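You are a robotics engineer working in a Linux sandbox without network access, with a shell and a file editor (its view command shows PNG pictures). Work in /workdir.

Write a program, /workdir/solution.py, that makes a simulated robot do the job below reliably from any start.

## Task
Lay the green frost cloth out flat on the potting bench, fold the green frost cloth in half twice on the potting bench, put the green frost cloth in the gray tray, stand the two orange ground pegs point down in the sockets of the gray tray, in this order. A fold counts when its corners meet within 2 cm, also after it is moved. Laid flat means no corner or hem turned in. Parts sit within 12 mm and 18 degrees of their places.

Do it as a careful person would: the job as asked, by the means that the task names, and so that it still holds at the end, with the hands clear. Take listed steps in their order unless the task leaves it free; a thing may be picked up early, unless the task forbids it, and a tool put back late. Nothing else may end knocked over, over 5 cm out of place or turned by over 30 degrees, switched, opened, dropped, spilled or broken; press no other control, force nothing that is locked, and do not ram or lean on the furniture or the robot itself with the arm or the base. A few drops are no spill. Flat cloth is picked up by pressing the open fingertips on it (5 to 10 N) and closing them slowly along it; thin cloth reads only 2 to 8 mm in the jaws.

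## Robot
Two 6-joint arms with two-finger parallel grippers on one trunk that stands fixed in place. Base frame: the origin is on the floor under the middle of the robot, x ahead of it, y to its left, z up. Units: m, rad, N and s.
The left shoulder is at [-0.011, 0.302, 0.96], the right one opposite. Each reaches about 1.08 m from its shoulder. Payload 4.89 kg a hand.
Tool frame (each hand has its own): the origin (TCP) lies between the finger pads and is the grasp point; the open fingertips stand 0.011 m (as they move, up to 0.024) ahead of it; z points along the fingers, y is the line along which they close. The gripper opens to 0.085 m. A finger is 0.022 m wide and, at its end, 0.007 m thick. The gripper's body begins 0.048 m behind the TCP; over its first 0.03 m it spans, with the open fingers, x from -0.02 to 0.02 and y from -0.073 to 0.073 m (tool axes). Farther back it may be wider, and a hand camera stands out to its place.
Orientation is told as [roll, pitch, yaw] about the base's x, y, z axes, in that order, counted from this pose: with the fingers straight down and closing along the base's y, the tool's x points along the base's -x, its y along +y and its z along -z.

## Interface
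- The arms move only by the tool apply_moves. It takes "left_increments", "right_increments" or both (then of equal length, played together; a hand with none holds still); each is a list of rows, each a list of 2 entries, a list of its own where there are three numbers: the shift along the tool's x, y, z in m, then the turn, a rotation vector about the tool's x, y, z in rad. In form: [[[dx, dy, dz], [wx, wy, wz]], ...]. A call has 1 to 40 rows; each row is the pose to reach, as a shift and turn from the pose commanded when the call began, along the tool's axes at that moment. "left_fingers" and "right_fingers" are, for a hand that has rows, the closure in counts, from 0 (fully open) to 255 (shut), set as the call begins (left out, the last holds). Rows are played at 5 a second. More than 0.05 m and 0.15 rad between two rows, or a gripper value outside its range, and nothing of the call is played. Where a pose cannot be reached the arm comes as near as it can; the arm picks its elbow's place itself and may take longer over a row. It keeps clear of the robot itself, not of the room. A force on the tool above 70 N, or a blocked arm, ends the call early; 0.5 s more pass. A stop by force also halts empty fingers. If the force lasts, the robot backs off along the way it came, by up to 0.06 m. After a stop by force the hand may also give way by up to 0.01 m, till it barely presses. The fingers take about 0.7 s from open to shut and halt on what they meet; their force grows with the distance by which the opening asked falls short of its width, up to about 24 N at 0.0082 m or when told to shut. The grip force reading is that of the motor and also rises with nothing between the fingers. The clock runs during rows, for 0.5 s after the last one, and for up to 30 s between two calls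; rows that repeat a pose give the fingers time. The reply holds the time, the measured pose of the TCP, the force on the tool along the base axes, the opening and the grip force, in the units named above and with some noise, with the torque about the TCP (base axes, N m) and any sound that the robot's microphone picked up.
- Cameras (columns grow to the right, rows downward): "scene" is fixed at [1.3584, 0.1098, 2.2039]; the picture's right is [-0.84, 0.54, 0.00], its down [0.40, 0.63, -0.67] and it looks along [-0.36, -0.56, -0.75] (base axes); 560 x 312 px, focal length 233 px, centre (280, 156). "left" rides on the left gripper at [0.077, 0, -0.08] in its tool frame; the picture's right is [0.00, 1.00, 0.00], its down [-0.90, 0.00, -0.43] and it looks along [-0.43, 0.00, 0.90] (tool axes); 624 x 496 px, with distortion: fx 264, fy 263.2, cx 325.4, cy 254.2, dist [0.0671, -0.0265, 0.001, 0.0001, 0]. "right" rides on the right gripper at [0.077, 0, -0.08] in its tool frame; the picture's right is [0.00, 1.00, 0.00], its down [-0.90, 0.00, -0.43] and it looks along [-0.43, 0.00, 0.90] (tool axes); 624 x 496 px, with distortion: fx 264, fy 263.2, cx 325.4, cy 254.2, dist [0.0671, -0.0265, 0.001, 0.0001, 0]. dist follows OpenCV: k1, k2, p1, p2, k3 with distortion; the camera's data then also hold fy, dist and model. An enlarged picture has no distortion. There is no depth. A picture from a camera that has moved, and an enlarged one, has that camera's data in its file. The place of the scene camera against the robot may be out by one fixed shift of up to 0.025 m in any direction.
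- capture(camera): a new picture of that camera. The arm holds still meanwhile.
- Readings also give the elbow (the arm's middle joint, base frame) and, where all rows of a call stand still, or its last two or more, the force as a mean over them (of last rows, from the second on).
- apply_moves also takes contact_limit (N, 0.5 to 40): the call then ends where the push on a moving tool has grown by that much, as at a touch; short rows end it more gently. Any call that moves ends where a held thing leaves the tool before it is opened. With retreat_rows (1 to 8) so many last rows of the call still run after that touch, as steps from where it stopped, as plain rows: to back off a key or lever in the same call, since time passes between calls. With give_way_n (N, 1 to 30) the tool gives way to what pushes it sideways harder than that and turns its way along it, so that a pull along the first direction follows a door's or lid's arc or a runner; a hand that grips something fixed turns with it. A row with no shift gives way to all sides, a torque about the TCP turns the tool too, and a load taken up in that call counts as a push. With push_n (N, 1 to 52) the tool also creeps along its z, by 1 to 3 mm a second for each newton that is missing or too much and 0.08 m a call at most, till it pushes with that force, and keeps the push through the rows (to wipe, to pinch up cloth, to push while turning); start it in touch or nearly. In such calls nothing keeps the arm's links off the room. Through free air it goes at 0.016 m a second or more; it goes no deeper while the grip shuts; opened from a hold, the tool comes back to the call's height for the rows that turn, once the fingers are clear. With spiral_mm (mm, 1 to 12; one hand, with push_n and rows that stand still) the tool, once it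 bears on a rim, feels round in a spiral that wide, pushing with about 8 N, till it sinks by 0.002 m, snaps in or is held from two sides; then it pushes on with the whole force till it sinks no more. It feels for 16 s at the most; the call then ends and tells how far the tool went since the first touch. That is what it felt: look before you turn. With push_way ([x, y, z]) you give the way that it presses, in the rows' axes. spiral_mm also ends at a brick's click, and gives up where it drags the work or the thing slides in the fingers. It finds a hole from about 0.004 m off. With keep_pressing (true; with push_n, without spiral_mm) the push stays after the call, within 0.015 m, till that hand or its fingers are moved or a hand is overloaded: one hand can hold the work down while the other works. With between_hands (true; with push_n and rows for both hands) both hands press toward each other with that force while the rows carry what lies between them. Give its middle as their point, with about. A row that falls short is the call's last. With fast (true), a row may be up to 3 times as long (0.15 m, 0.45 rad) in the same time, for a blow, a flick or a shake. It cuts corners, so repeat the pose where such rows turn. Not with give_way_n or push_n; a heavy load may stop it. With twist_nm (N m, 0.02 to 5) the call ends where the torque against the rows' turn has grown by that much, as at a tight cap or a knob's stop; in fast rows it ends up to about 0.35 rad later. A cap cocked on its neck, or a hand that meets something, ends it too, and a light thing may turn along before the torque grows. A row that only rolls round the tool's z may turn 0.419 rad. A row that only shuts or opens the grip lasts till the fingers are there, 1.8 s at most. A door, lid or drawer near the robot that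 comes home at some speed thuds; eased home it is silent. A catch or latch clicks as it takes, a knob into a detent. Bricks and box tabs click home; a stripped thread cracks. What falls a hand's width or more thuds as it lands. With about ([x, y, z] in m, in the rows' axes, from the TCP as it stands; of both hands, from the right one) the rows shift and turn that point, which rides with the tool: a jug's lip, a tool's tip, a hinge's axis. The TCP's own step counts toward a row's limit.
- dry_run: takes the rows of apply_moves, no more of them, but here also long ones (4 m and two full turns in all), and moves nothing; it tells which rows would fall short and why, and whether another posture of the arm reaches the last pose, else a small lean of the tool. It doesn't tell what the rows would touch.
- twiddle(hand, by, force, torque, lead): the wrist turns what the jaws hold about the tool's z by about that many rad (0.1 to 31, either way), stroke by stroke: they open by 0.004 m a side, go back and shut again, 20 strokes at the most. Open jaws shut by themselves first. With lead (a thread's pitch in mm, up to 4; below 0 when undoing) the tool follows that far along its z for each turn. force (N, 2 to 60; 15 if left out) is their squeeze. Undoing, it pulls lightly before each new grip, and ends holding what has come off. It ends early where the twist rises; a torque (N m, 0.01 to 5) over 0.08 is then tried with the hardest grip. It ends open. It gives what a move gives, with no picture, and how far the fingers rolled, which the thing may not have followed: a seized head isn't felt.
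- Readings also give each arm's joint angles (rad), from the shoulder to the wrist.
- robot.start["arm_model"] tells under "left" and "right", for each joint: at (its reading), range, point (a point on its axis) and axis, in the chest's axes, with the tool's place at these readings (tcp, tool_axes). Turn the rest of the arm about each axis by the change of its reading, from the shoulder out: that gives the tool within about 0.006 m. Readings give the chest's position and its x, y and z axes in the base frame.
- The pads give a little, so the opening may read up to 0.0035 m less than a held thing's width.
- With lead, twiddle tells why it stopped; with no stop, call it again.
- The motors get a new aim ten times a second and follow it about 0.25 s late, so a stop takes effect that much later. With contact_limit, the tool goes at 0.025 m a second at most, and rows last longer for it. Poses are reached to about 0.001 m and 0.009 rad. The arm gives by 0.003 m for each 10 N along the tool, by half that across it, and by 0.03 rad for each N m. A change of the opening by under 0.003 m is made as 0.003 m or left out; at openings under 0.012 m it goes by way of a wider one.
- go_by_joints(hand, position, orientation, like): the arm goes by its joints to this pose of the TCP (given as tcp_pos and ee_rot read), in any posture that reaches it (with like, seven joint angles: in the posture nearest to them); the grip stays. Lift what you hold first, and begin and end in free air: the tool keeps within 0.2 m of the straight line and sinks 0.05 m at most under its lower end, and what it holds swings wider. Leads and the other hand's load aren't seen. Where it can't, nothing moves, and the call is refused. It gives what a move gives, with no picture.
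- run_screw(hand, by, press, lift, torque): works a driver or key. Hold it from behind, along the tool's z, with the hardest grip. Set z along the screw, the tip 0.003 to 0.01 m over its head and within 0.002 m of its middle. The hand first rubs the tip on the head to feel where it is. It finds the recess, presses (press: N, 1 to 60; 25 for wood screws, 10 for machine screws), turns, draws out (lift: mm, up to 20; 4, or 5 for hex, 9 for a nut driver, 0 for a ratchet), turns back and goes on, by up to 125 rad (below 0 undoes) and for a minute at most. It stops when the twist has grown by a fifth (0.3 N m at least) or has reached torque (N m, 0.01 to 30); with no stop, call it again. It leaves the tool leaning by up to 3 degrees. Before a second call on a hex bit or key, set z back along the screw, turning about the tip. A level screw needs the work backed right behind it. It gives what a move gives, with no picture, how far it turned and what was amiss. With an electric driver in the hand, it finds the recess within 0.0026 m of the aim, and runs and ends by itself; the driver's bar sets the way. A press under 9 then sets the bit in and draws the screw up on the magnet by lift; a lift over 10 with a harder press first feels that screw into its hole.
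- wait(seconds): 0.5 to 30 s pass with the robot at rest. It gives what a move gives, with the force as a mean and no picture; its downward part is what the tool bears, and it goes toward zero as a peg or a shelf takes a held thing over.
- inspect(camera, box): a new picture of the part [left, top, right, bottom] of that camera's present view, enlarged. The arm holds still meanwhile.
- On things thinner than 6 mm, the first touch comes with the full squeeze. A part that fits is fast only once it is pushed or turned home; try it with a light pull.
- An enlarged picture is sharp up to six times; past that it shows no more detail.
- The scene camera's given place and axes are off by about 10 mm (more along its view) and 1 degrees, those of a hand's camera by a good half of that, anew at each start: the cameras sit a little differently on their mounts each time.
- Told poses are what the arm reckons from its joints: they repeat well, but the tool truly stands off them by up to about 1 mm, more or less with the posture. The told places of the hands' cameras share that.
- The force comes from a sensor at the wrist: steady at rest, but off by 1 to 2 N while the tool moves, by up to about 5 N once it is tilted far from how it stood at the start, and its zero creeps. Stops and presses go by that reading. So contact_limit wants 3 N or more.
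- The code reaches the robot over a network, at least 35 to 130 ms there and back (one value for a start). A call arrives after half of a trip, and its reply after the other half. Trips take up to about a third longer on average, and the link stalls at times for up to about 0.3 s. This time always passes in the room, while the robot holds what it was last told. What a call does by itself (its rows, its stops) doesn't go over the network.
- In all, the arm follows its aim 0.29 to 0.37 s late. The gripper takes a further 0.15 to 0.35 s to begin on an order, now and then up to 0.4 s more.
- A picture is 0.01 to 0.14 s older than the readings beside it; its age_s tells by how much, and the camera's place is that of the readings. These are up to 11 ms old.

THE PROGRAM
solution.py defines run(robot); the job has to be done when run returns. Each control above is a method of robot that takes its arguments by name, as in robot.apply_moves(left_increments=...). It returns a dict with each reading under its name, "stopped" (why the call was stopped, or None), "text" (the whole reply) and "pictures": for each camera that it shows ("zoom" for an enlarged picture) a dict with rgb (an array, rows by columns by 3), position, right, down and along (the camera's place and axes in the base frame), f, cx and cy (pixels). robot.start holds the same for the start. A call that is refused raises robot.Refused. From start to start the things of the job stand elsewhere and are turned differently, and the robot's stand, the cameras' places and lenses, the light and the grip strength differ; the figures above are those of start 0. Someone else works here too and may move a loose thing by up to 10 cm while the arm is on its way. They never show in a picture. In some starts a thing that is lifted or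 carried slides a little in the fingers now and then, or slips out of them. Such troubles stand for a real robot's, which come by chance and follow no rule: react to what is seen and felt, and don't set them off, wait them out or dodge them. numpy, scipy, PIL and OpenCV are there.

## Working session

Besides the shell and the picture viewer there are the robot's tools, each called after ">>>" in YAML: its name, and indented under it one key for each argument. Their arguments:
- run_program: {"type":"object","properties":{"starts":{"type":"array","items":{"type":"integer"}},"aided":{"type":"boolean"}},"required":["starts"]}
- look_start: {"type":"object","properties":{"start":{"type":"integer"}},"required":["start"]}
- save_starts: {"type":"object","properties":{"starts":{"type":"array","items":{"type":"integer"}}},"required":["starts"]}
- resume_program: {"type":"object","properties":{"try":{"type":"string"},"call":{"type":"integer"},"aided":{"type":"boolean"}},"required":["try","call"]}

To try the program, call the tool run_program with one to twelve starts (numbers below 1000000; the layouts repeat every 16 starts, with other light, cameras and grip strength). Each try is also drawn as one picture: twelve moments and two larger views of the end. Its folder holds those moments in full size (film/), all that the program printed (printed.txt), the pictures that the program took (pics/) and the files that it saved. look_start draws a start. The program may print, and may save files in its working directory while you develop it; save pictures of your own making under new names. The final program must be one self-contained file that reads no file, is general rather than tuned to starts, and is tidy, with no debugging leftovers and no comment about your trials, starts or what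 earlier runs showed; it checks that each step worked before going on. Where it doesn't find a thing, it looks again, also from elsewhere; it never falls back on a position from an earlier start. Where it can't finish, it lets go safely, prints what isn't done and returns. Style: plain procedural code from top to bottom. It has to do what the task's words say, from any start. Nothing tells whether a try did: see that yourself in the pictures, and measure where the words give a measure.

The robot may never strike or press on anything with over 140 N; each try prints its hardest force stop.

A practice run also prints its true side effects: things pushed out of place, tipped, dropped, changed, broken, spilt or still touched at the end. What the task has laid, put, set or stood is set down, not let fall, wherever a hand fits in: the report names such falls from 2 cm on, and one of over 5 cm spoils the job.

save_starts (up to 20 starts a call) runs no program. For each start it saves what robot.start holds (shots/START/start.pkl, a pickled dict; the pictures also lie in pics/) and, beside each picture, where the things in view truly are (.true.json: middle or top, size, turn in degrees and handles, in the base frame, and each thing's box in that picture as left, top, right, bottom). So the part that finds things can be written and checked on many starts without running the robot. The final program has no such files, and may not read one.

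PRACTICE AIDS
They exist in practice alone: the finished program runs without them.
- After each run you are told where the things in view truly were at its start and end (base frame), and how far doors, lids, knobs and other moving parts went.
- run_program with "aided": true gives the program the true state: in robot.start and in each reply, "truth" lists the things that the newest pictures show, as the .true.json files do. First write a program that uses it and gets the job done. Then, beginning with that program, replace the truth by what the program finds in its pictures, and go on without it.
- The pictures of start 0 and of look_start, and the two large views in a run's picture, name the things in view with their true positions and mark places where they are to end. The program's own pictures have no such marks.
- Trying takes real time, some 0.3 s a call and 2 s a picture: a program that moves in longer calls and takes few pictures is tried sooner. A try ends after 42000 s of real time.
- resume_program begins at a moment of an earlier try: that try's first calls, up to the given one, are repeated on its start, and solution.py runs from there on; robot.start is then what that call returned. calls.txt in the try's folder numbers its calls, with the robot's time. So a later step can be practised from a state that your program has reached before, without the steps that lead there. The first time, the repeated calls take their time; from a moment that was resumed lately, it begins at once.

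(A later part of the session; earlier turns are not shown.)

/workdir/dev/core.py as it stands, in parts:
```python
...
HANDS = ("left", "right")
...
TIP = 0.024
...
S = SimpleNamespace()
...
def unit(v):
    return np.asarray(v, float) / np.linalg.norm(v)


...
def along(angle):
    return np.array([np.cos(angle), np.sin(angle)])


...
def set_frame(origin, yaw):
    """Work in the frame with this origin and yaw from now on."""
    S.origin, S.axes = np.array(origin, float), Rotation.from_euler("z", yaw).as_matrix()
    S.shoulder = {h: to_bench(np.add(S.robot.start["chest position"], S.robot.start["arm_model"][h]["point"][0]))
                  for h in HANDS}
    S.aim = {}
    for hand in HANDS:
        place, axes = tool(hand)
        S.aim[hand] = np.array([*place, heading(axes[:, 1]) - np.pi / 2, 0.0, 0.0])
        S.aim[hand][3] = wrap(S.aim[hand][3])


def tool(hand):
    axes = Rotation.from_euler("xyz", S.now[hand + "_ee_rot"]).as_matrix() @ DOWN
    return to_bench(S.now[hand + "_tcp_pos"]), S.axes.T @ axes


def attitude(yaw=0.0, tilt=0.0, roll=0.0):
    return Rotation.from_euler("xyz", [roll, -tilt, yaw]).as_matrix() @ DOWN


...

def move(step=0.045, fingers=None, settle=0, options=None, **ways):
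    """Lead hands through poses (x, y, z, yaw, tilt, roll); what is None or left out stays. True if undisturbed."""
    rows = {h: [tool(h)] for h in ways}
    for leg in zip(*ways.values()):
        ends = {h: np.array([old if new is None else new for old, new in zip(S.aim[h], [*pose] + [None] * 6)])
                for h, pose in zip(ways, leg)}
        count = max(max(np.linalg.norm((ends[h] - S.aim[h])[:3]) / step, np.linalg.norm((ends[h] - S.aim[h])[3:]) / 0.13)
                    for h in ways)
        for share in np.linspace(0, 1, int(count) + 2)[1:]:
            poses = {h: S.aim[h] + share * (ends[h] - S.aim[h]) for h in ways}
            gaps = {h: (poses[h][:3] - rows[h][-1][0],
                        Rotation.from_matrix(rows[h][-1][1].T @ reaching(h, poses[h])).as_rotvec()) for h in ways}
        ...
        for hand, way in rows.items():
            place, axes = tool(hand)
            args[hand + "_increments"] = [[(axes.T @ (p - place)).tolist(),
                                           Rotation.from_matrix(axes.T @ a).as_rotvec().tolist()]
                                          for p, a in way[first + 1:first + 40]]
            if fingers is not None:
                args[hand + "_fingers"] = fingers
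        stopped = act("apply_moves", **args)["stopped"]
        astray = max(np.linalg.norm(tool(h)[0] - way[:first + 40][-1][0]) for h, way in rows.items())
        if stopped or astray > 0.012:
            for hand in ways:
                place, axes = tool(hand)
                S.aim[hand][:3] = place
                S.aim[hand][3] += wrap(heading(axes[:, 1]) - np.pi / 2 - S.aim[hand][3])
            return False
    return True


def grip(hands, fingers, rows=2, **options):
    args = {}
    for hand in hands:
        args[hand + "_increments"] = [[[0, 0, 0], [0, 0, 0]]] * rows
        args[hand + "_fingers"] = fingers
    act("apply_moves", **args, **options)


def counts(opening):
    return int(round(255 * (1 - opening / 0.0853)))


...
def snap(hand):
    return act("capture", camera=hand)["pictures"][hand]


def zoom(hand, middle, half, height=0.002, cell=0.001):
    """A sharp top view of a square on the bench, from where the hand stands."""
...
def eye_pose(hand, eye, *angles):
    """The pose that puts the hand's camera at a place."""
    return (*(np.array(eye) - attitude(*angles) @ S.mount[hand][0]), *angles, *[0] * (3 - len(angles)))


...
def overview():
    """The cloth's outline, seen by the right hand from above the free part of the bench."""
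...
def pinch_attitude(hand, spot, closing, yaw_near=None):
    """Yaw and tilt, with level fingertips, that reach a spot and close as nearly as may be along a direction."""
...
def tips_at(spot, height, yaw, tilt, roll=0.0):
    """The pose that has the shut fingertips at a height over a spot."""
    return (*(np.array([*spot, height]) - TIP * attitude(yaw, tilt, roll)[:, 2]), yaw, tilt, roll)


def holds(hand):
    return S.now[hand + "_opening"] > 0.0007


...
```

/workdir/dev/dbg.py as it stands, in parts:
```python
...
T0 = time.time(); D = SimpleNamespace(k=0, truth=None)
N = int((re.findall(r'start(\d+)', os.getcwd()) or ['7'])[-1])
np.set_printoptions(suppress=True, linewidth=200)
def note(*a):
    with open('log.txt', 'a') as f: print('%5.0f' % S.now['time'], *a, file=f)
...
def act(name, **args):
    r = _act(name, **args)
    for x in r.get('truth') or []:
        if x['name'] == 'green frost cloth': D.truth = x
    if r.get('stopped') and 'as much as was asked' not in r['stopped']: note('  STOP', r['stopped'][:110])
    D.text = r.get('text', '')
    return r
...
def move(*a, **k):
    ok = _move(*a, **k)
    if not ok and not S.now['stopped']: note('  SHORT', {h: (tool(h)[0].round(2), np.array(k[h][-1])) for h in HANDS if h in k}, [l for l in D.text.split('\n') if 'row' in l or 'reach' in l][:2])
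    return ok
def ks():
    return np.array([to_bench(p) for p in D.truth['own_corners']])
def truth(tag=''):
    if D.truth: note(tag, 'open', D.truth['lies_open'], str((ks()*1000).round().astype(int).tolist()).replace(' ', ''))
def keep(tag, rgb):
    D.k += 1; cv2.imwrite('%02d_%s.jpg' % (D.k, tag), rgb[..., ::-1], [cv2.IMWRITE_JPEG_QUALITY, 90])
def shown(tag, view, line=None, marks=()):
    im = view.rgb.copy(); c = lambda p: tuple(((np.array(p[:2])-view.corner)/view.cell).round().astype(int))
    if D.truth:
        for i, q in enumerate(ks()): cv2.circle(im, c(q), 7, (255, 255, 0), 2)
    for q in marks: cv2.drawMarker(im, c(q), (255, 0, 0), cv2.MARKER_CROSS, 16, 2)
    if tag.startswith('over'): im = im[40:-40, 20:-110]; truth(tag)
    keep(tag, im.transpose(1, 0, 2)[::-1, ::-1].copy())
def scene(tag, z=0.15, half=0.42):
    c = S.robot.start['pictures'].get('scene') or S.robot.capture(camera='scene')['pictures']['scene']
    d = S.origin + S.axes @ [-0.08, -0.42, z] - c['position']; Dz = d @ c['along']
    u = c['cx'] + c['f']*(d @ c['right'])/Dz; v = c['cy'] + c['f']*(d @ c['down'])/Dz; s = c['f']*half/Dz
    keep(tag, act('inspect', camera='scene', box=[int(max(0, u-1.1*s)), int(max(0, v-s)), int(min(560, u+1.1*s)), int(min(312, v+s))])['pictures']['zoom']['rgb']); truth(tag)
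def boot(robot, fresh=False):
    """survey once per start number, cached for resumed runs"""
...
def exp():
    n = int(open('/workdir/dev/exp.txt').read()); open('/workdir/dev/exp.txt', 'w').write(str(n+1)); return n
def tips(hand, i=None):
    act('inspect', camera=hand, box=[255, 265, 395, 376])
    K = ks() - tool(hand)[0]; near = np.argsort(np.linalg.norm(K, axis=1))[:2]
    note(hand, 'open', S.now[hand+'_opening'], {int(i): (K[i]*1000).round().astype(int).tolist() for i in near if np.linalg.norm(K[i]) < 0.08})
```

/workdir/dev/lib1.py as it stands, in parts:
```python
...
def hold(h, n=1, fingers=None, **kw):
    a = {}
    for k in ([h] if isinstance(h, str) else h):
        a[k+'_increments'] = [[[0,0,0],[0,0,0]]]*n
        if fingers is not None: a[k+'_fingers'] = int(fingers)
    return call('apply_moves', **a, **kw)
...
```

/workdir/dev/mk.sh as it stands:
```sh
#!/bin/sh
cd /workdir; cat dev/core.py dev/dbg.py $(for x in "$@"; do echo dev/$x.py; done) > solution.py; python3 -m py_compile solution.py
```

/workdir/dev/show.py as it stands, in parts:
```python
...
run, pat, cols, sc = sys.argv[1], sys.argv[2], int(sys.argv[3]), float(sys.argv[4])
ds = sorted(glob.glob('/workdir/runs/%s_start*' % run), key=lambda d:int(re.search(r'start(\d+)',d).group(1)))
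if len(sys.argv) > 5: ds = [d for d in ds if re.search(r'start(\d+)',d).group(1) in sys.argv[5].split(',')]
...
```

View /workdir/dev/m.png

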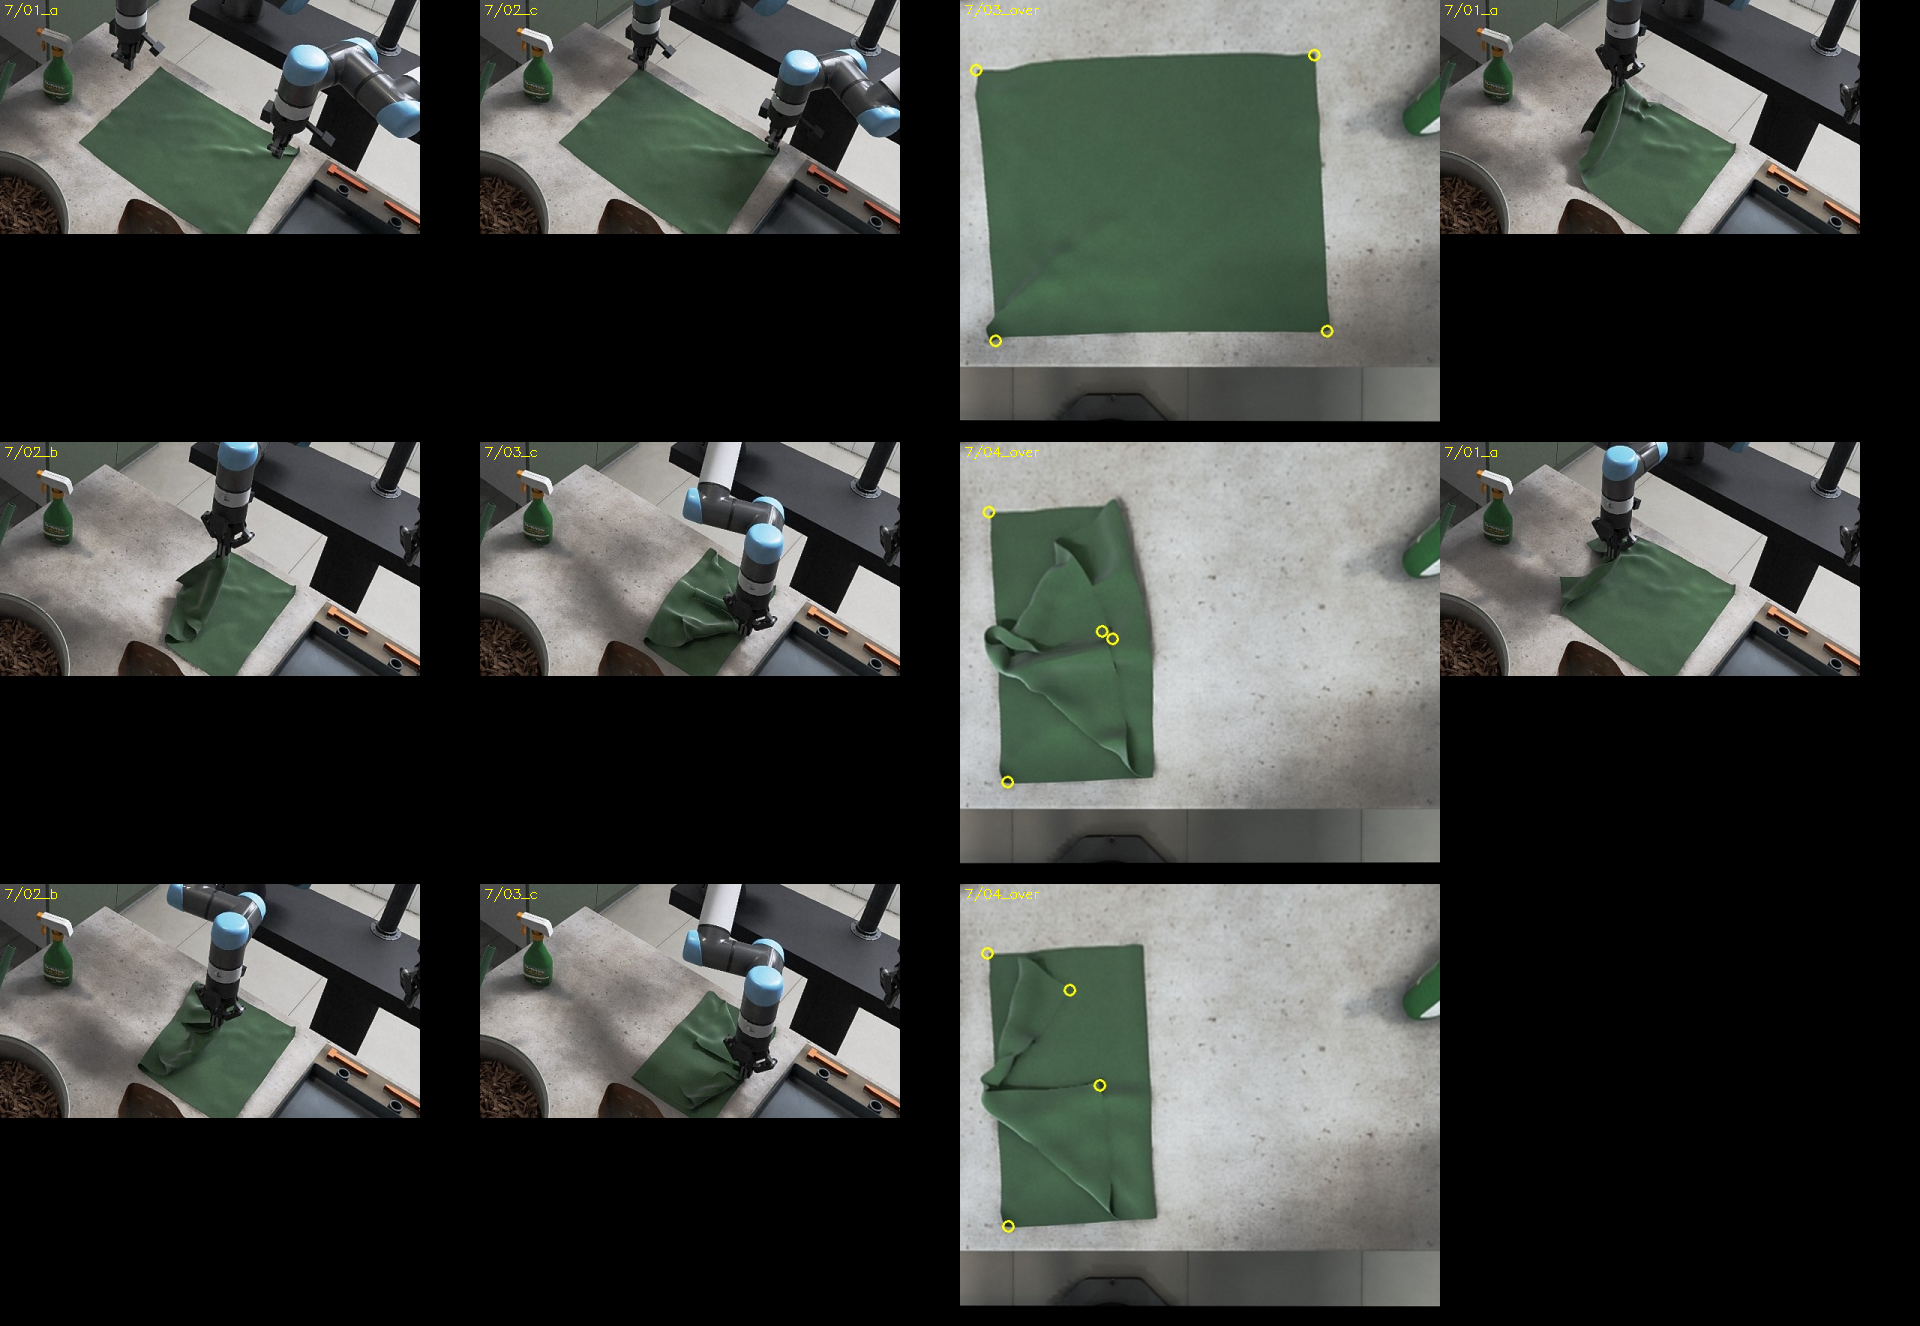

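```bash
cd /workdir
python3 - <<'E'
s=open('dev/core.py').read()
s=s.replace('''def move(step=0.045, fingers=None, settle=0, options=None, **ways):''','''def move(step=0.045, fingers=None, settle=0, pressed=False, options=None, **ways):''')
s=s.replace('''    rows = {h: [tool(h)] for h in ways}
    for leg''','''    rows = {h: [S.told[h] if pressed else tool(h)] for h in ways}
    for leg''')
s=s.replace('''            place, axes = tool(hand)
            args[hand + "_increments"] = [[(axes.T @ (p - place)).tolist(),
                                           Rotation.from_matrix(axes.T @ a).as_rotvec().tolist()]
                                          for p, a in way[first + 1:first + 40]]
            if fingers is not None:
                args[hand + "_fingers"] = fingers
''','''            place, axes = way[first]
            args[hand + "_increments"] = [[(axes.T @ (p - place)).tolist(),
                                           Rotation.from_matrix(axes.T @ a).as_rotvec().tolist()]
                                          for p, a in way[first + 1:first + 40]]
            S.told[hand] = way[:first + 40][-1]
            if fingers is not None:
                args[hand + "_fingers"] = fingers
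''')
s=s.replace('''        astray = max(np.linalg.norm(tool(h)[0] - way[:first + 40][-1][0]) for h, way in rows.items())
        if stopped or astray > 0.012:
            for hand in ways:
                place, axes = tool(hand)
''','''        if stopped or max(np.linalg.norm(tool(h)[0] - S.told[h][0]) for h in ways) > 0.012:
            for hand in ways:
                place, axes = S.told[hand] = tool(hand)
''')
s=s.replace('''    S.aim = {}
''','''    S.aim, S.told = {}, {h: tool(h) for h in HANDS}
''')
s+='''

def standing(spot, height, opening, yaw, tilt, roll):
    """The pose that has the point between the fingertips over a spot and their lowest edge at a height."""
    axes = attitude(yaw, tilt, roll)
    ahead = TIP - 0.057 + np.sqrt(0.057 ** 2 - (opening / 2 - 0.0063) ** 2)
    drop = 0.011 * abs(axes[2, 0]) + (opening / 2 + 0.007) * abs(axes[2, 1])
    return (*(np.array([*spot, height + drop]) - ahead * axes[:, 2]), yaw, tilt, roll)


def astride(hold, opening, height):
    """The pose with the inner finger on the cloth at the hold's depth and the outer one on the bench."""
    roll = hold.side * min(0.002 * hold.layers / (opening + 0.007), 0.2)
    return standing(hold.place + (hold.depth - opening / 2) * hold.inward, height, opening, hold.yaw, hold.tilt, roll)


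def hold_at(hand, place, inward, layers=1, depth=0.05, yaw_near=None):
    yaw, tilt = pinch_attitude(hand, place, inward, yaw_near)
    return SimpleNamespace(place=np.array(place[:2]), inward=inward, layers=layers, depth=depth, yaw=yaw, tilt=tilt,
                           side=np.sign(along(yaw + np.pi / 2) @ inward))


def gather(holds_, gap=0.008, press=0.002, stages=3):
    """Press the open fingertips astride the hem and sweep it up against the inner finger."""
    wide = max(hold.depth for hold in holds_.values()) + gap
    move(**{h: [astride(hold, wide, 0.03)] for h, hold in holds_.items()}, fingers=counts(wide))
    free = {h: S.now[h + "_force"][2] for h in holds_}
    move(**{h: [astride(hold, wide, -press)] for h, hold in holds_.items()}, step=0.012, settle=1)
    for opening in np.linspace(wide, 0, stages + 1)[1:]:
        note('   F', {h: round(S.now[h + "_force"][2] - free[h]) for h in holds_}, [S.now[h + "_opening"] for h in holds_])
        lift = [0.004, 0.012] if opening == 0 else []
        move(**{h: [astride(hold, opening, z) for z in [-press] * (2 if lift else 1) + lift] for h, hold in holds_.items()},
             fingers=counts(opening), pressed=True)
    return all(holds(h) for h in holds_)
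'''
open('dev/core.py','w').write(s)
E
cat > dev/x4.py <<'E'
def arc(p, q, h, end=0.008, n=10):
    t = np.linspace(0, 1, n+1)[1:]
    return [(*(p + (q-p)*(1-np.cos(np.pi*s))/2), TIP + end + h*np.sin(np.pi*s)) for s in t]
def closeups(tag):
    for h in HANDS: keep(tag+h, act('inspect', camera=h, box=[205, 170, 445, 376])['pictures']['zoom']['rgb'])
    truth(tag)
def run(robot):
    boot(robot); e = exp(); note('exp', e)
    act('inspect', camera='right', box=[100, 50, 500, 318]); K = ks()[:, :2]
    if e in (0, 1):
        depth = (0.05, 0.035)[e]
        H, way = {}, {}
        for h, a, b, side in (('left', 1, 0, unit(K[2]-K[1])), ('right', 2, 3, unit(K[1]-K[2]))):
            p, q = K[a]+0.016*side, K[b]+0.016*side; d = unit(q-p)
            H[h] = hold_at(h, p, d, depth=depth, yaw_near=np.pi/2 if h == 'right' else -np.pi/2)
            way[h] = arc(p+depth*d, q-depth*d, 0.12)
        move(**{h: [astride(H[h], 0.06, 0.12)] for h in HANDS})
        gather(H); tips('left'); tips('right')
        move(**{h: w[:5] for h, w in way.items()}, step=0.03); scene('a', 0.05, 0.3)
        move(**{h: w[5:] for h, w in way.items()}, step=0.03); scene('c', 0.05, 0.3)
        grip(HANDS, counts(0.06)); truth('open')
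        move(**{h: [(None, None, 0.12)] for h in HANDS}); scene('d', 0.05, 0.3)
        move(left=[(-0.2, 0.1, 0.3)]); overview()
    if e == 2:
        depth = 0.05; H = {}
        for h, a, b, side in (('left', 0, 1, unit(K[3]-K[0])), ('right', 3, 2, unit(K[0]-K[3]))):
            H[h] = hold_at(h, K[a]+0.016*side, unit(K[b]-K[a]), depth=depth, yaw_near=np.pi/2 if h == 'right' else -np.pi/2)
        move(**{h: [astride(H[h], 0.06, 0.12)] for h in HANDS})
        gather(H); tips('left'); tips('right')
        def both(*w, **k): move(left=[(x, -0.215, z) for x, z in w], right=[(x, -0.215-0.415, z) for x, z in w], **k)
        both((-0.2, 0.36), (-0.27, 0.36), settle=4); scene('hang', 0.15, 0.35)
        both((-0.22, 0.33), (-0.15, 0.27), (-0.07, 0.17), step=0.03, settle=1); scene('turn', 0.1, 0.3); closeups('turn')
        K = ks()[:, :2]
        move(left=[(*(K[1]+[0.1, -0.016]), 0.09), (*(K[1]+[depth, -0.016]), 0.034)], right=[(*(K[2]+[0.1, 0.016]), 0.09), (*(K[2]+[depth, 0.016]), 0.034)], step=0.03)
        scene('c', 0.05, 0.3)
        move(**{h: [(S.aim[h][0]-0.025,)] for h in HANDS}, fingers=counts(0.06), settle=1)
        move(**{h: [(None, None, 0.12)] for h in HANDS}); scene('d', 0.05, 0.3)
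        move(left=[(-0.2, 0.1, 0.3)]); overview()
E
cat >> dev/dbg.py <<'E'
E
cat > dev/v.sh <<'E'
#!/bin/sh
# v.sh RUNGLOB pattern cols height : equal-height montage
cd /workdir; python3 - "$@" <<'P'
import sys, glob, re, os, cv2, numpy as np
run, pat, cols, H = sys.argv[1], sys.argv[2], int(sys.argv[3]), int(sys.argv[4])
ds = sorted(glob.glob('runs/%s_start*' % run), key=lambda d: (d[:8], int(re.search(r'start(\d+)', d).group(1))))
if len(sys.argv) > 5: ds = [d for d in ds if re.search(r'start(\d+)', d).group(1) in sys.argv[5].split(',')]
rows = []
for d in ds:
    ims = []
    for f in sorted(glob.glob(d+'/*.jpg')):
        if re.search(pat, os.path.basename(f)):
            im = cv2.imread(f); im = cv2.resize(im, (im.shape[1]*H//im.shape[0], H), interpolation=cv2.INTER_AREA)
            cv2.putText(im, d[5:8]+'/'+f.split('_start')[1][:-4], (3, 13), 0, 0.42, (0, 255, 255), 1); ims.append(im)
    rows.append(ims)
if cols < 0: rows = [sum(rows, [])]; cols = -cols
rows = [np.hstack(r[i:i+cols]) for r in rows for i in range(0, len(r), cols)]
W = max(r.shape[1] for r in rows)
out = np.vstack([np.pad(r, ((0, 0), (0, W-r.shape[1]), (0, 0))) for r in rows]); cv2.imwrite('dev/m.png', out); print(out.shape)
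P
E
chmod +x dev/v.sh; echo 0 > dev/exp.txt; dev/mk.sh x4
```

```text
(no output)
```

>>> resume_program:
  try: "015_start7"
  call: 76
  aided: true

```text
start 7: the program ran to its end; ended at 176 s after 22 calls; force stops 0; side effects: none; picture: runs/019_start7/film.png
truly, at the start (base frame, m): green frost cloth middle [0.577, -0.203, 0.823], its own corners [[0.554, -0.091, 0.801], [0.471, -0.19, 0.806], [0.66, -0.313, 0.801], [0.695, -0.164, 0.801]], 23% lying open; gray tray top [0.714, 0.2, 0.817], turned -90.0 degrees; orange ground peg middle [0.487, 0.268, 0.82], turned 180.0 degrees; orange ground peg middle [0.487, 0.132, 0.82], turned 0.0 degrees; frost kit board middle [0.662, 0.2, 0.806], turned -90.0 degrees; gray tray middle [0.701, 0.2, 0.838], turned -90.0 degrees; small spray bottle middle [0.77, -0.585, 0.912], turned 110.0 degrees
truly, at the end (base frame, m): green frost cloth middle [0.555, -0.212, 0.804], its own corners [[0.47, 0.008, 0.803], [0.467, -0.003, 0.822], [0.519, -0.423, 0.838], [0.48, -0.44, 0.809]], 48% lying open; gray tray top [0.714, 0.2, 0.817], turned -90.0 degrees; orange ground peg middle [0.487, 0.268, 0.82], turned 180.0 degrees; orange ground peg middle [0.487, 0.132, 0.82], turned 0.0 degrees; frost kit board middle [0.662, 0.2, 0.806], turned -90.0 degrees; gray tray middle [0.701, 0.2, 0.838], turned -90.0 degrees; potting scoop middle [0.705, 0.497, 0.821], turned -79.0 degrees; ball of twine middle [0.827, 0.441, 0.835], turned -105.0 degrees
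truly, parts that move: small spray bottle trigger turns from 0 (shut) to 20 (open) degrees: -0 at the start, -0 to -0 on the way, -0 at the end
```

>>> resume_program:
  try: "015_start7"
  call: 76
  aided: true

```text
start 7: the program ran to its end; ended at 178 s after 22 calls; force stops 0; side effects: none; picture: runs/020_start7/film.png
truly, at the start (base frame, m): green frost cloth middle [0.577, -0.203, 0.823], its own corners [[0.554, -0.091, 0.801], [0.471, -0.19, 0.806], [0.66, -0.313, 0.801], [0.695, -0.164, 0.801]], 23% lying open; gray tray top [0.714, 0.2, 0.817], turned -90.0 degrees; orange ground peg middle [0.487, 0.268, 0.82], turned 180.0 degrees; orange ground peg middle [0.487, 0.132, 0.82], turned 0.0 degrees; frost kit board middle [0.662, 0.2, 0.806], turned -90.0 degrees; gray tray middle [0.701, 0.2, 0.838], turned -90.0 degrees; small spray bottle middle [0.77, -0.585, 0.912], turned 110.0 degrees
truly, at the end (base frame, m): green frost cloth middle [0.605, -0.229, 0.805], its own corners [[0.478, 0.011, 0.807], [0.814, -0.116, 0.801], [0.505, -0.44, 0.824], [0.48, -0.44, 0.809]], 63% lying open; gray tray top [0.714, 0.2, 0.817], turned -90.0 degrees; orange ground peg middle [0.487, 0.268, 0.82], turned 180.0 degrees; orange ground peg middle [0.487, 0.132, 0.82], turned 0.0 degrees; frost kit board middle [0.662, 0.2, 0.806], turned -90.0 degrees; gray tray middle [0.701, 0.2, 0.838], turned -90.0 degrees; ball of twine middle [0.827, 0.441, 0.835], turned -105.0 degrees
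truly, parts that move: small spray bottle trigger turns from 0 (shut) to 20 (open) degrees: -0 at the start, -0 to -0 on the way, -0 at the end
```

>>> resume_program:
  try: "015_start7"
  call: 76
  aided: true

```text
start 7: the program ran to its end; ended at 179 s after 27 calls; force stops 0; side effects: none; picture: runs/021_start7/film.png
truly, at the start (base frame, m): green frost cloth middle [0.577, -0.203, 0.823], its own corners [[0.554, -0.091, 0.801], [0.471, -0.19, 0.806], [0.66, -0.313, 0.801], [0.695, -0.164, 0.801]], 23% lying open; gray tray top [0.714, 0.2, 0.817], turned -90.0 degrees; orange ground peg middle [0.487, 0.268, 0.82], turned 180.0 degrees; orange ground peg middle [0.487, 0.132, 0.82], turned 0.0 degrees; frost kit board middle [0.662, 0.2, 0.806], turned -90.0 degrees; gray tray middle [0.701, 0.2, 0.838], turned -90.0 degrees; small spray bottle middle [0.77, -0.585, 0.912], turned 110.0 degrees
truly, at the end (base frame, m): green frost cloth middle [0.564, -0.199, 0.806], its own corners [[0.537, 0.008, 0.817], [0.515, -0.011, 0.801], [0.445, -0.411, 0.801], [0.471, -0.397, 0.807]], 50% lying open; gray tray top [0.714, 0.2, 0.817], turned -90.0 degrees; orange ground peg middle [0.487, 0.268, 0.82], turned 180.0 degrees; orange ground peg middle [0.487, 0.132, 0.82], turned 0.0 degrees; frost kit board middle [0.662, 0.2, 0.806], turned -90.0 degrees; gray tray middle [0.701, 0.2, 0.838], turned -90.0 degrees; ball of twine middle [0.827, 0.441, 0.835], turned -105.0 degrees
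truly, parts that move: small spray bottle trigger turns from 0 (shut) to 20 (open) degrees: -0 at the start, -0 to -0 on the way, -0 at the end
```

```bash
cd /workdir; tail -n 40 runs/019*/log.txt runs/02[01]*/log.txt; dev/v.sh '0[12][901]' '^0._(a|c|d|over|hang|turn)' 4 260 7
```

```text
==> runs/019_start7/log.txt <==
  148 exp 0
  155    F {'left': 4, 'right': 4} [0.0581, 0.0583]
  156    F {'left': 5, 'right': 2} [0.0387, 0.0387]
  158    F {'left': 4, 'right': 5} [0.0185, 0.0176]
  160 left open 0.0029 {1: [-3, 4, -15]}
  160 right open 0.0015 {2: [-8, -15, -30]}
  163 a open 0.56 [[-238,-203,18],[-63,-198,138],[-51,-627,115],[-232,-640,9]]
  166 c open 0.46 [[-242,-205,17],[-190,-212,18],[-185,-635,2],[-232,-639,9]]
  168 open open 0.48 [[-240,-204,17],[-191,-232,29],[-193,-623,38],[-232,-640,9]]
  169 d open 0.48 [[-241,-192,3],[-244,-203,22],[-193,-623,38],[-232,-640,9]]
  176 over open 0.48 [[-241,-192,3],[-244,-203,22],[-193,-623,38],[-232,-640,9]]

==> runs/020_start7/log.txt <==
  148 exp 1
  156    F {'left': 5, 'right': 4} [0.0429, 0.0436]
  158    F {'left': 4, 'right': 4} [0.0268, 0.0293]
  160    F {'left': 4, 'right': 4} [0.0132, 0.0143]
  161 left open 0.0 {1: [11, 13, -36]}
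  161 right open 0.002 {2: [-4, -15, -21]}
  164 a open 0.76 [[-235,-191,9],[128,-249,1],[-49,-629,131],[-232,-640,9]]
  167 c open 0.63 [[-233,-189,7],[103,-317,1],[-200,-637,16],[-231,-639,9]]
  171 open open 0.63 [[-233,-189,7],[103,-317,1],[-207,-640,24],[-232,-640,9]]
  172 d open 0.63 [[-233,-189,7],[103,-317,1],[-207,-640,24],[-232,-640,9]]
  178 over open 0.63 [[-233,-189,7],[103,-317,1],[-207,-640,24],[-232,-640,9]]

==> runs/021_start7/log.txt <==
  148 exp 2
  155    F {'left': 4, 'right': 7} [0.0581, 0.0587]
  156    F {'left': 6, 'right': 4} [0.0367, 0.0392]
  158    F {'left': 7, 'right': 7} [0.0185, 0.0176]
  160 left open 0.0033 {0: [0, 23, -18]}
  160 right open 0.0024 {3: [4, -9, -21]}
  164 hang open 0.12 [[-269,-191,342],[-272,-195,39],[-263,-608,1],[-266,-639,338]]
  167 turn open 0.52 [[-70,-192,151],[-179,-208,1],[-267,-611,1],[-67,-637,149]]
  167 turn open 0.52 [[-70,-192,151],[-179,-208,1],[-267,-611,1],[-67,-637,149]]
  170 c open 0.5 [[-129,-199,16],[-180,-208,1],[-267,-611,1],[-212,-603,12]]
  173 d open 0.5 [[-174,-192,17],[-196,-211,1],[-267,-611,1],[-241,-597,7]]
  179 over open 0.5 [[-174,-192,17],[-196,-211,1],[-267,-611,1],[-241,-597,7]]
(1300, 1680, 3)
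```

```bash
cd /workdir && mkdir -p old && mv runs/00[1-5]* runs/00[89]* runs/01[1-4]* old/ 2>/dev/null; dev/v.sh '0[12][901]' '^0._(a|c|d|over|hang|turn)' 4 260 7
```

```text
(1040, 1680, 3)
```

View /workdir/dev/m.png

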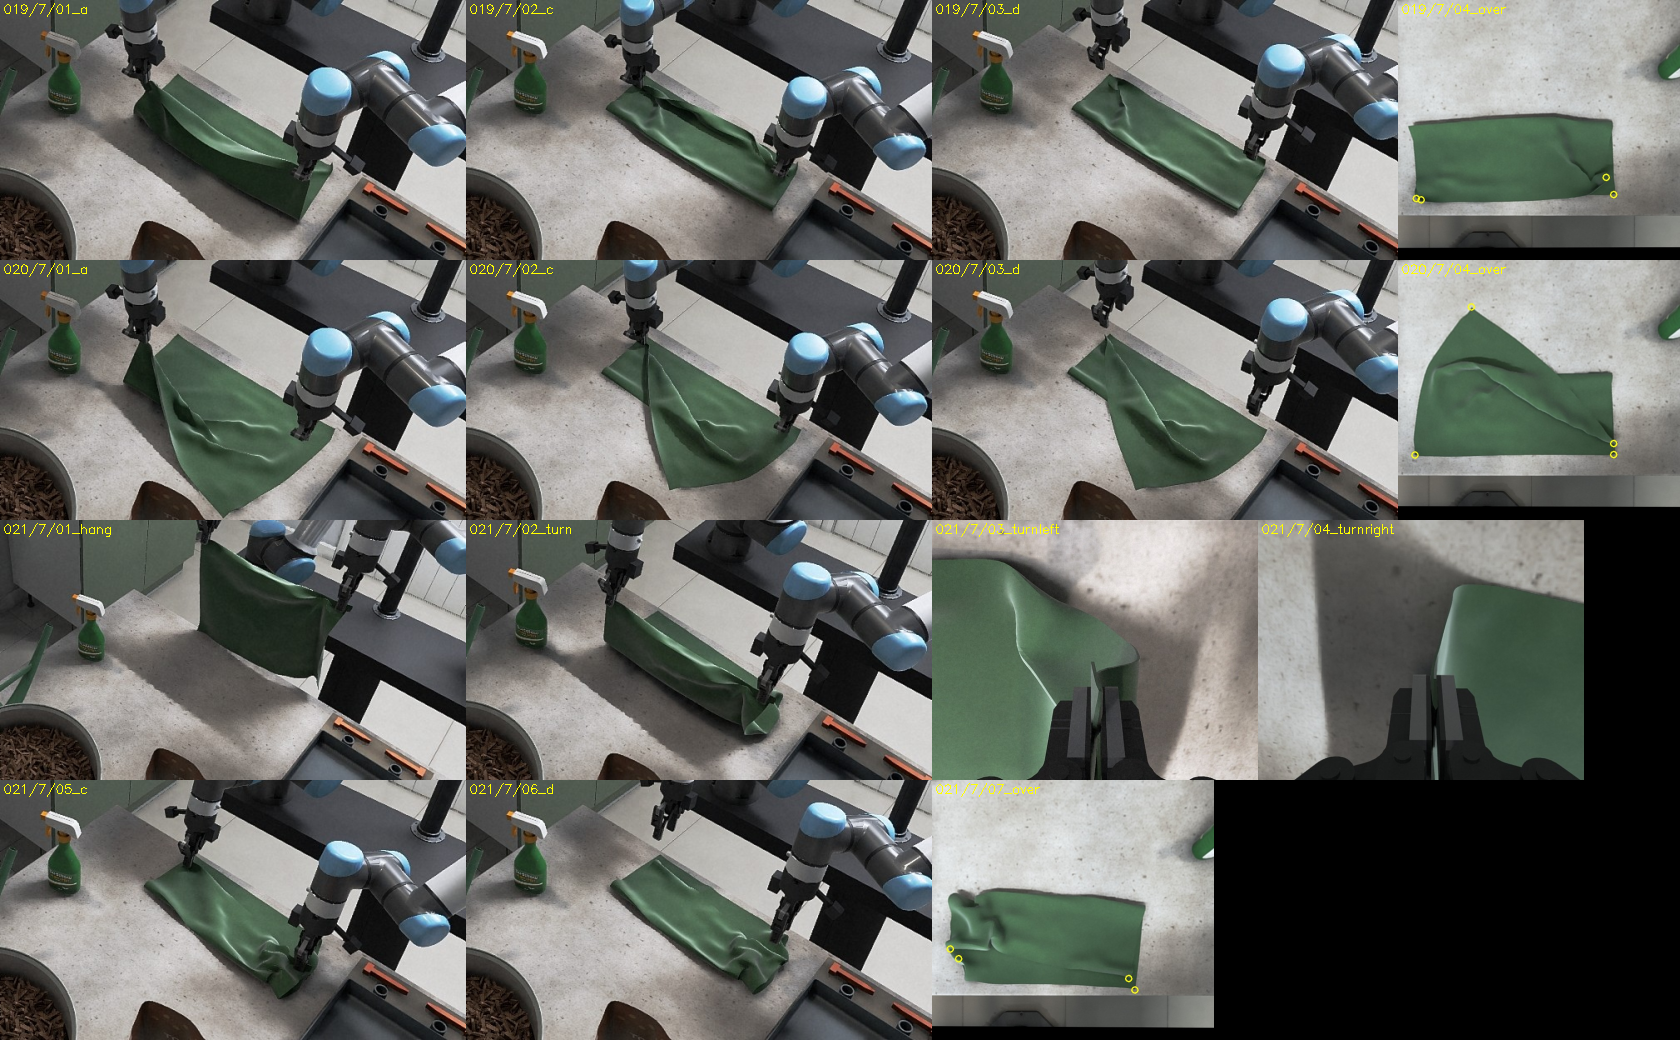

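```bash
cd /workdir
tail -1 runs/019_start7/calls.txt
cat > dev/x5.py <<'E'
def stroke(hand, a, b, top, yaw=0.0, press=0.001):
    move(**{hand: [tips_at(a, 0.06, yaw, 0), tips_at(a, top+0.006, yaw, 0)]}, fingers=255)
    move(**{hand: [tips_at(a, top-press, yaw, 0)]}, step=0.01); f = S.now[hand+'_force']
    move(**{hand: [tips_at(b, top-press, yaw, 0)]}, step=0.01, pressed=True); note('stroke', f, S.now[hand+'_force'])
    move(**{hand: [tips_at(b, 0.06, yaw, 0)]})
def look(hand, p, half=0.07, tag='z', yaw=0.0):
    move(**{hand: [eye_pose(hand, (p[0]-0.03*np.cos(yaw), p[1]-0.03*np.sin(yaw), 0.2), yaw, -0.1)]}, fingers=0, settle=1)
    v = zoom(hand, p[:2], half, cell=0.0004); shown(tag, v); truth(tag); return v
def outline_corners(line):
    box = cv2.boxPoints(cv2.minAreaRect(line.astype(np.float32))); mid = box.mean(0)
    return {k: line[np.argmax(line @ np.array(d))] for k, d in dict(nl=(-1, 1), nr=(-1, -1), fl=(1, 1), fr=(1, -1)).items()}
def run(robot):
    boot(robot); e = exp(); note('exp', e)
    act('inspect', camera='right', box=[100, 50, 500, 318]); K = ks()[:, :2]
    look('right', K[3]+[0.03, 0.03])
    move(right=[tips_at(K[3]+[0.085, 0.025], 0.06, 0, 0), tips_at(K[3]+[0.085, 0.025], 0.009, 0, 0)], fingers=255)
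    move(right=[tips_at(K[3]+[0.01, 0.005], 0.009, 0, 0)], step=0.015); move(right=[(None, None, 0.1)])
    look('right', K[3]+[0.03, 0.03]); look('right', K[0]+[0.03, -0.03])
    C = outline_corners(overview()); note(C)
    d = np.array([0, -1.0])
    H = {'left': hold_at('left', C['nl']+[0.014, 0], d, 2), 'right': hold_at('right', C['fl']-[0.016, 0], d, 2)}
    H['left'].yaw, H['left'].tilt, H['left'].side = 0.0, 0.15, -1
    H['right'].yaw, H['right'].tilt, H['right'].side = np.pi, 0.15, 1
    move(right=[astride(H['right'], 0.06, 0.15)]); move(left=[astride(H['left'], 0.06, 0.15)])
    gather(H); tips('left'); tips('right'); scene('got', 0.05, 0.3)
    def both(*w, **k): move(**{h: [(None, y, z, None, None, 0) for y, z in w] for h in HANDS}, **k)
    both((-0.2, 0.12), (-0.155, 0.27), step=0.025, settle=1); scene('drag', 0.1, 0.3)
    for h in HANDS: keep('eye', snap(h)['rgb'])
    K = ks()[:, :2]; y = K[2:, 1].mean()
    both((y+0.22, 0.2), (y+0.12, 0.11), (y+0.05, 0.042), step=0.025, settle=1); scene('c', 0.05, 0.3)
    grip(HANDS, counts(0.05))
    both((y-0.025, 0.042), (y-0.025, 0.15), step=0.02); scene('d', 0.05, 0.3)
    move(left=[(-0.2, 0.1, 0.3, 0, 0, 0)]); overview()
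E
echo 0 > dev/exp.txt; dev/mk.sh x5
```

```text
98 175.6 s inspect
```

>>> resume_program:
  try: "019_start7"
  call: 98
  aided: true

```text
start 7: the program ran to its end; ended at 230 s after 38 calls; force stops 0; side effects: none; picture: runs/022_start7/film.png
truly, at the start (base frame, m): green frost cloth middle [0.577, -0.203, 0.823], its own corners [[0.554, -0.091, 0.801], [0.471, -0.19, 0.806], [0.66, -0.313, 0.801], [0.695, -0.164, 0.801]], 23% lying open; gray tray top [0.714, 0.2, 0.817], turned -90.0 degrees; orange ground peg middle [0.487, 0.268, 0.82], turned 180.0 degrees; orange ground peg middle [0.487, 0.132, 0.82], turned 0.0 degrees; frost kit board middle [0.662, 0.2, 0.806], turned -90.0 degrees; gray tray middle [0.701, 0.2, 0.838], turned -90.0 degrees; small spray bottle middle [0.77, -0.585, 0.912], turned 110.0 degrees
truly, at the end (base frame, m): green frost cloth middle [0.559, -0.123, 0.808], its own corners [[0.473, -0.193, 0.82], [0.47, -0.22, 0.815], [0.493, -0.232, 0.824], [0.477, -0.241, 0.809]], 26% lying open; potting bench top [0.96, 0.36, 0.8], turned -90.0 degrees; gray tray top [0.714, 0.2, 0.817], turned -90.0 degrees; orange ground peg middle [0.487, 0.268, 0.82], turned 180.0 degrees; orange ground peg middle [0.487, 0.132, 0.82], turned 0.0 degrees; frost kit board middle [0.662, 0.2, 0.806], turned -90.0 degrees; gray tray middle [0.701, 0.2, 0.838], turned -90.0 degrees; potting scoop middle [0.705, 0.497, 0.821], turned -79.0 degrees; ball of twine middle [0.827, 0.441, 0.835], turned -105.0 degrees
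truly, parts that move: small spray bottle trigger turns from 0 (shut) to 20 (open) degrees: -0 at the start, -0 to -0 on the way, -0 at the end
```

```bash
cd /workdir; tail -n 40 runs/022*/log.txt; dev/v.sh '022' '.' 4 330
```

```text
  176 exp 0
  178 z open 0.48 [[-241,-192,3],[-244,-203,22],[-193,-623,38],[-232,-640,9]]
  185 z open 0.48 [[-241,-192,3],[-244,-203,22],[-200,-625,37],[-232,-640,9]]
  188 z open 0.48 [[-241,-192,3],[-244,-203,22],[-200,-625,37],[-232,-640,9]]
  191 over open 0.48 [[-241,-192,3],[-244,-203,22],[-200,-625,37],[-232,-640,9]]
  191 {'nl': array([-0.24504116, -0.19546808]), 'nr': array([-0.22968095, -0.64212687]), 'fl': array([-0.07798272, -0.17544432]), 'fr': array([-0.06697144, -0.63481715])}
  203    F {'left': 6, 'right': 4} [0.0572, 0.0583]
  204    F {'left': 6, 'right': 2} [0.0372, 0.0387]
  206    F {'left': 6, 'right': 2} [0.0172, 0.0196]
  208 left open 0.0029 {1: [-12, 0, 1], 0: [-5, -4, -20]}
  208 right open 0.0029 {}
  208 got open 0.44 [[-240,-244,19],[-247,-240,40],[-200,-625,37],[-232,-639,9]]
  212 drag open 0.33 [[-240,-155,250],[-248,-156,271],[-210,-424,39],[-234,-441,9]]
  216 c open 0.26 [[-240,-382,22],[-247,-382,43],[-219,-411,44],[-234,-441,9]]
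  220   SHORT {'left': (array([-0.23, -0.46,  0.04]), array([None, np.float64(-0.45768482606104305), 0.15, None, None, 0], dtype=object)), 'right': (array([-0.09, -0.45,  0.04]), array([None, np.float64(-0.45768482606104305), 0.15, None, None, 0], dtype=object))} ['right hand out of reach, approached as far as the arm can: row 4 (row 4: joint 6 at its end (1 is at the shoulder); short by 0.011 m and 0.017 rad)']
  220 d open 0.26 [[-238,-393,20],[-241,-421,14],[-219,-433,21],[-234,-441,9]]
  230 over open 0.26 [[-238,-393,20],[-241,-420,15],[-218,-432,24],[-234,-441,9]]
(990, 2014, 3)
```

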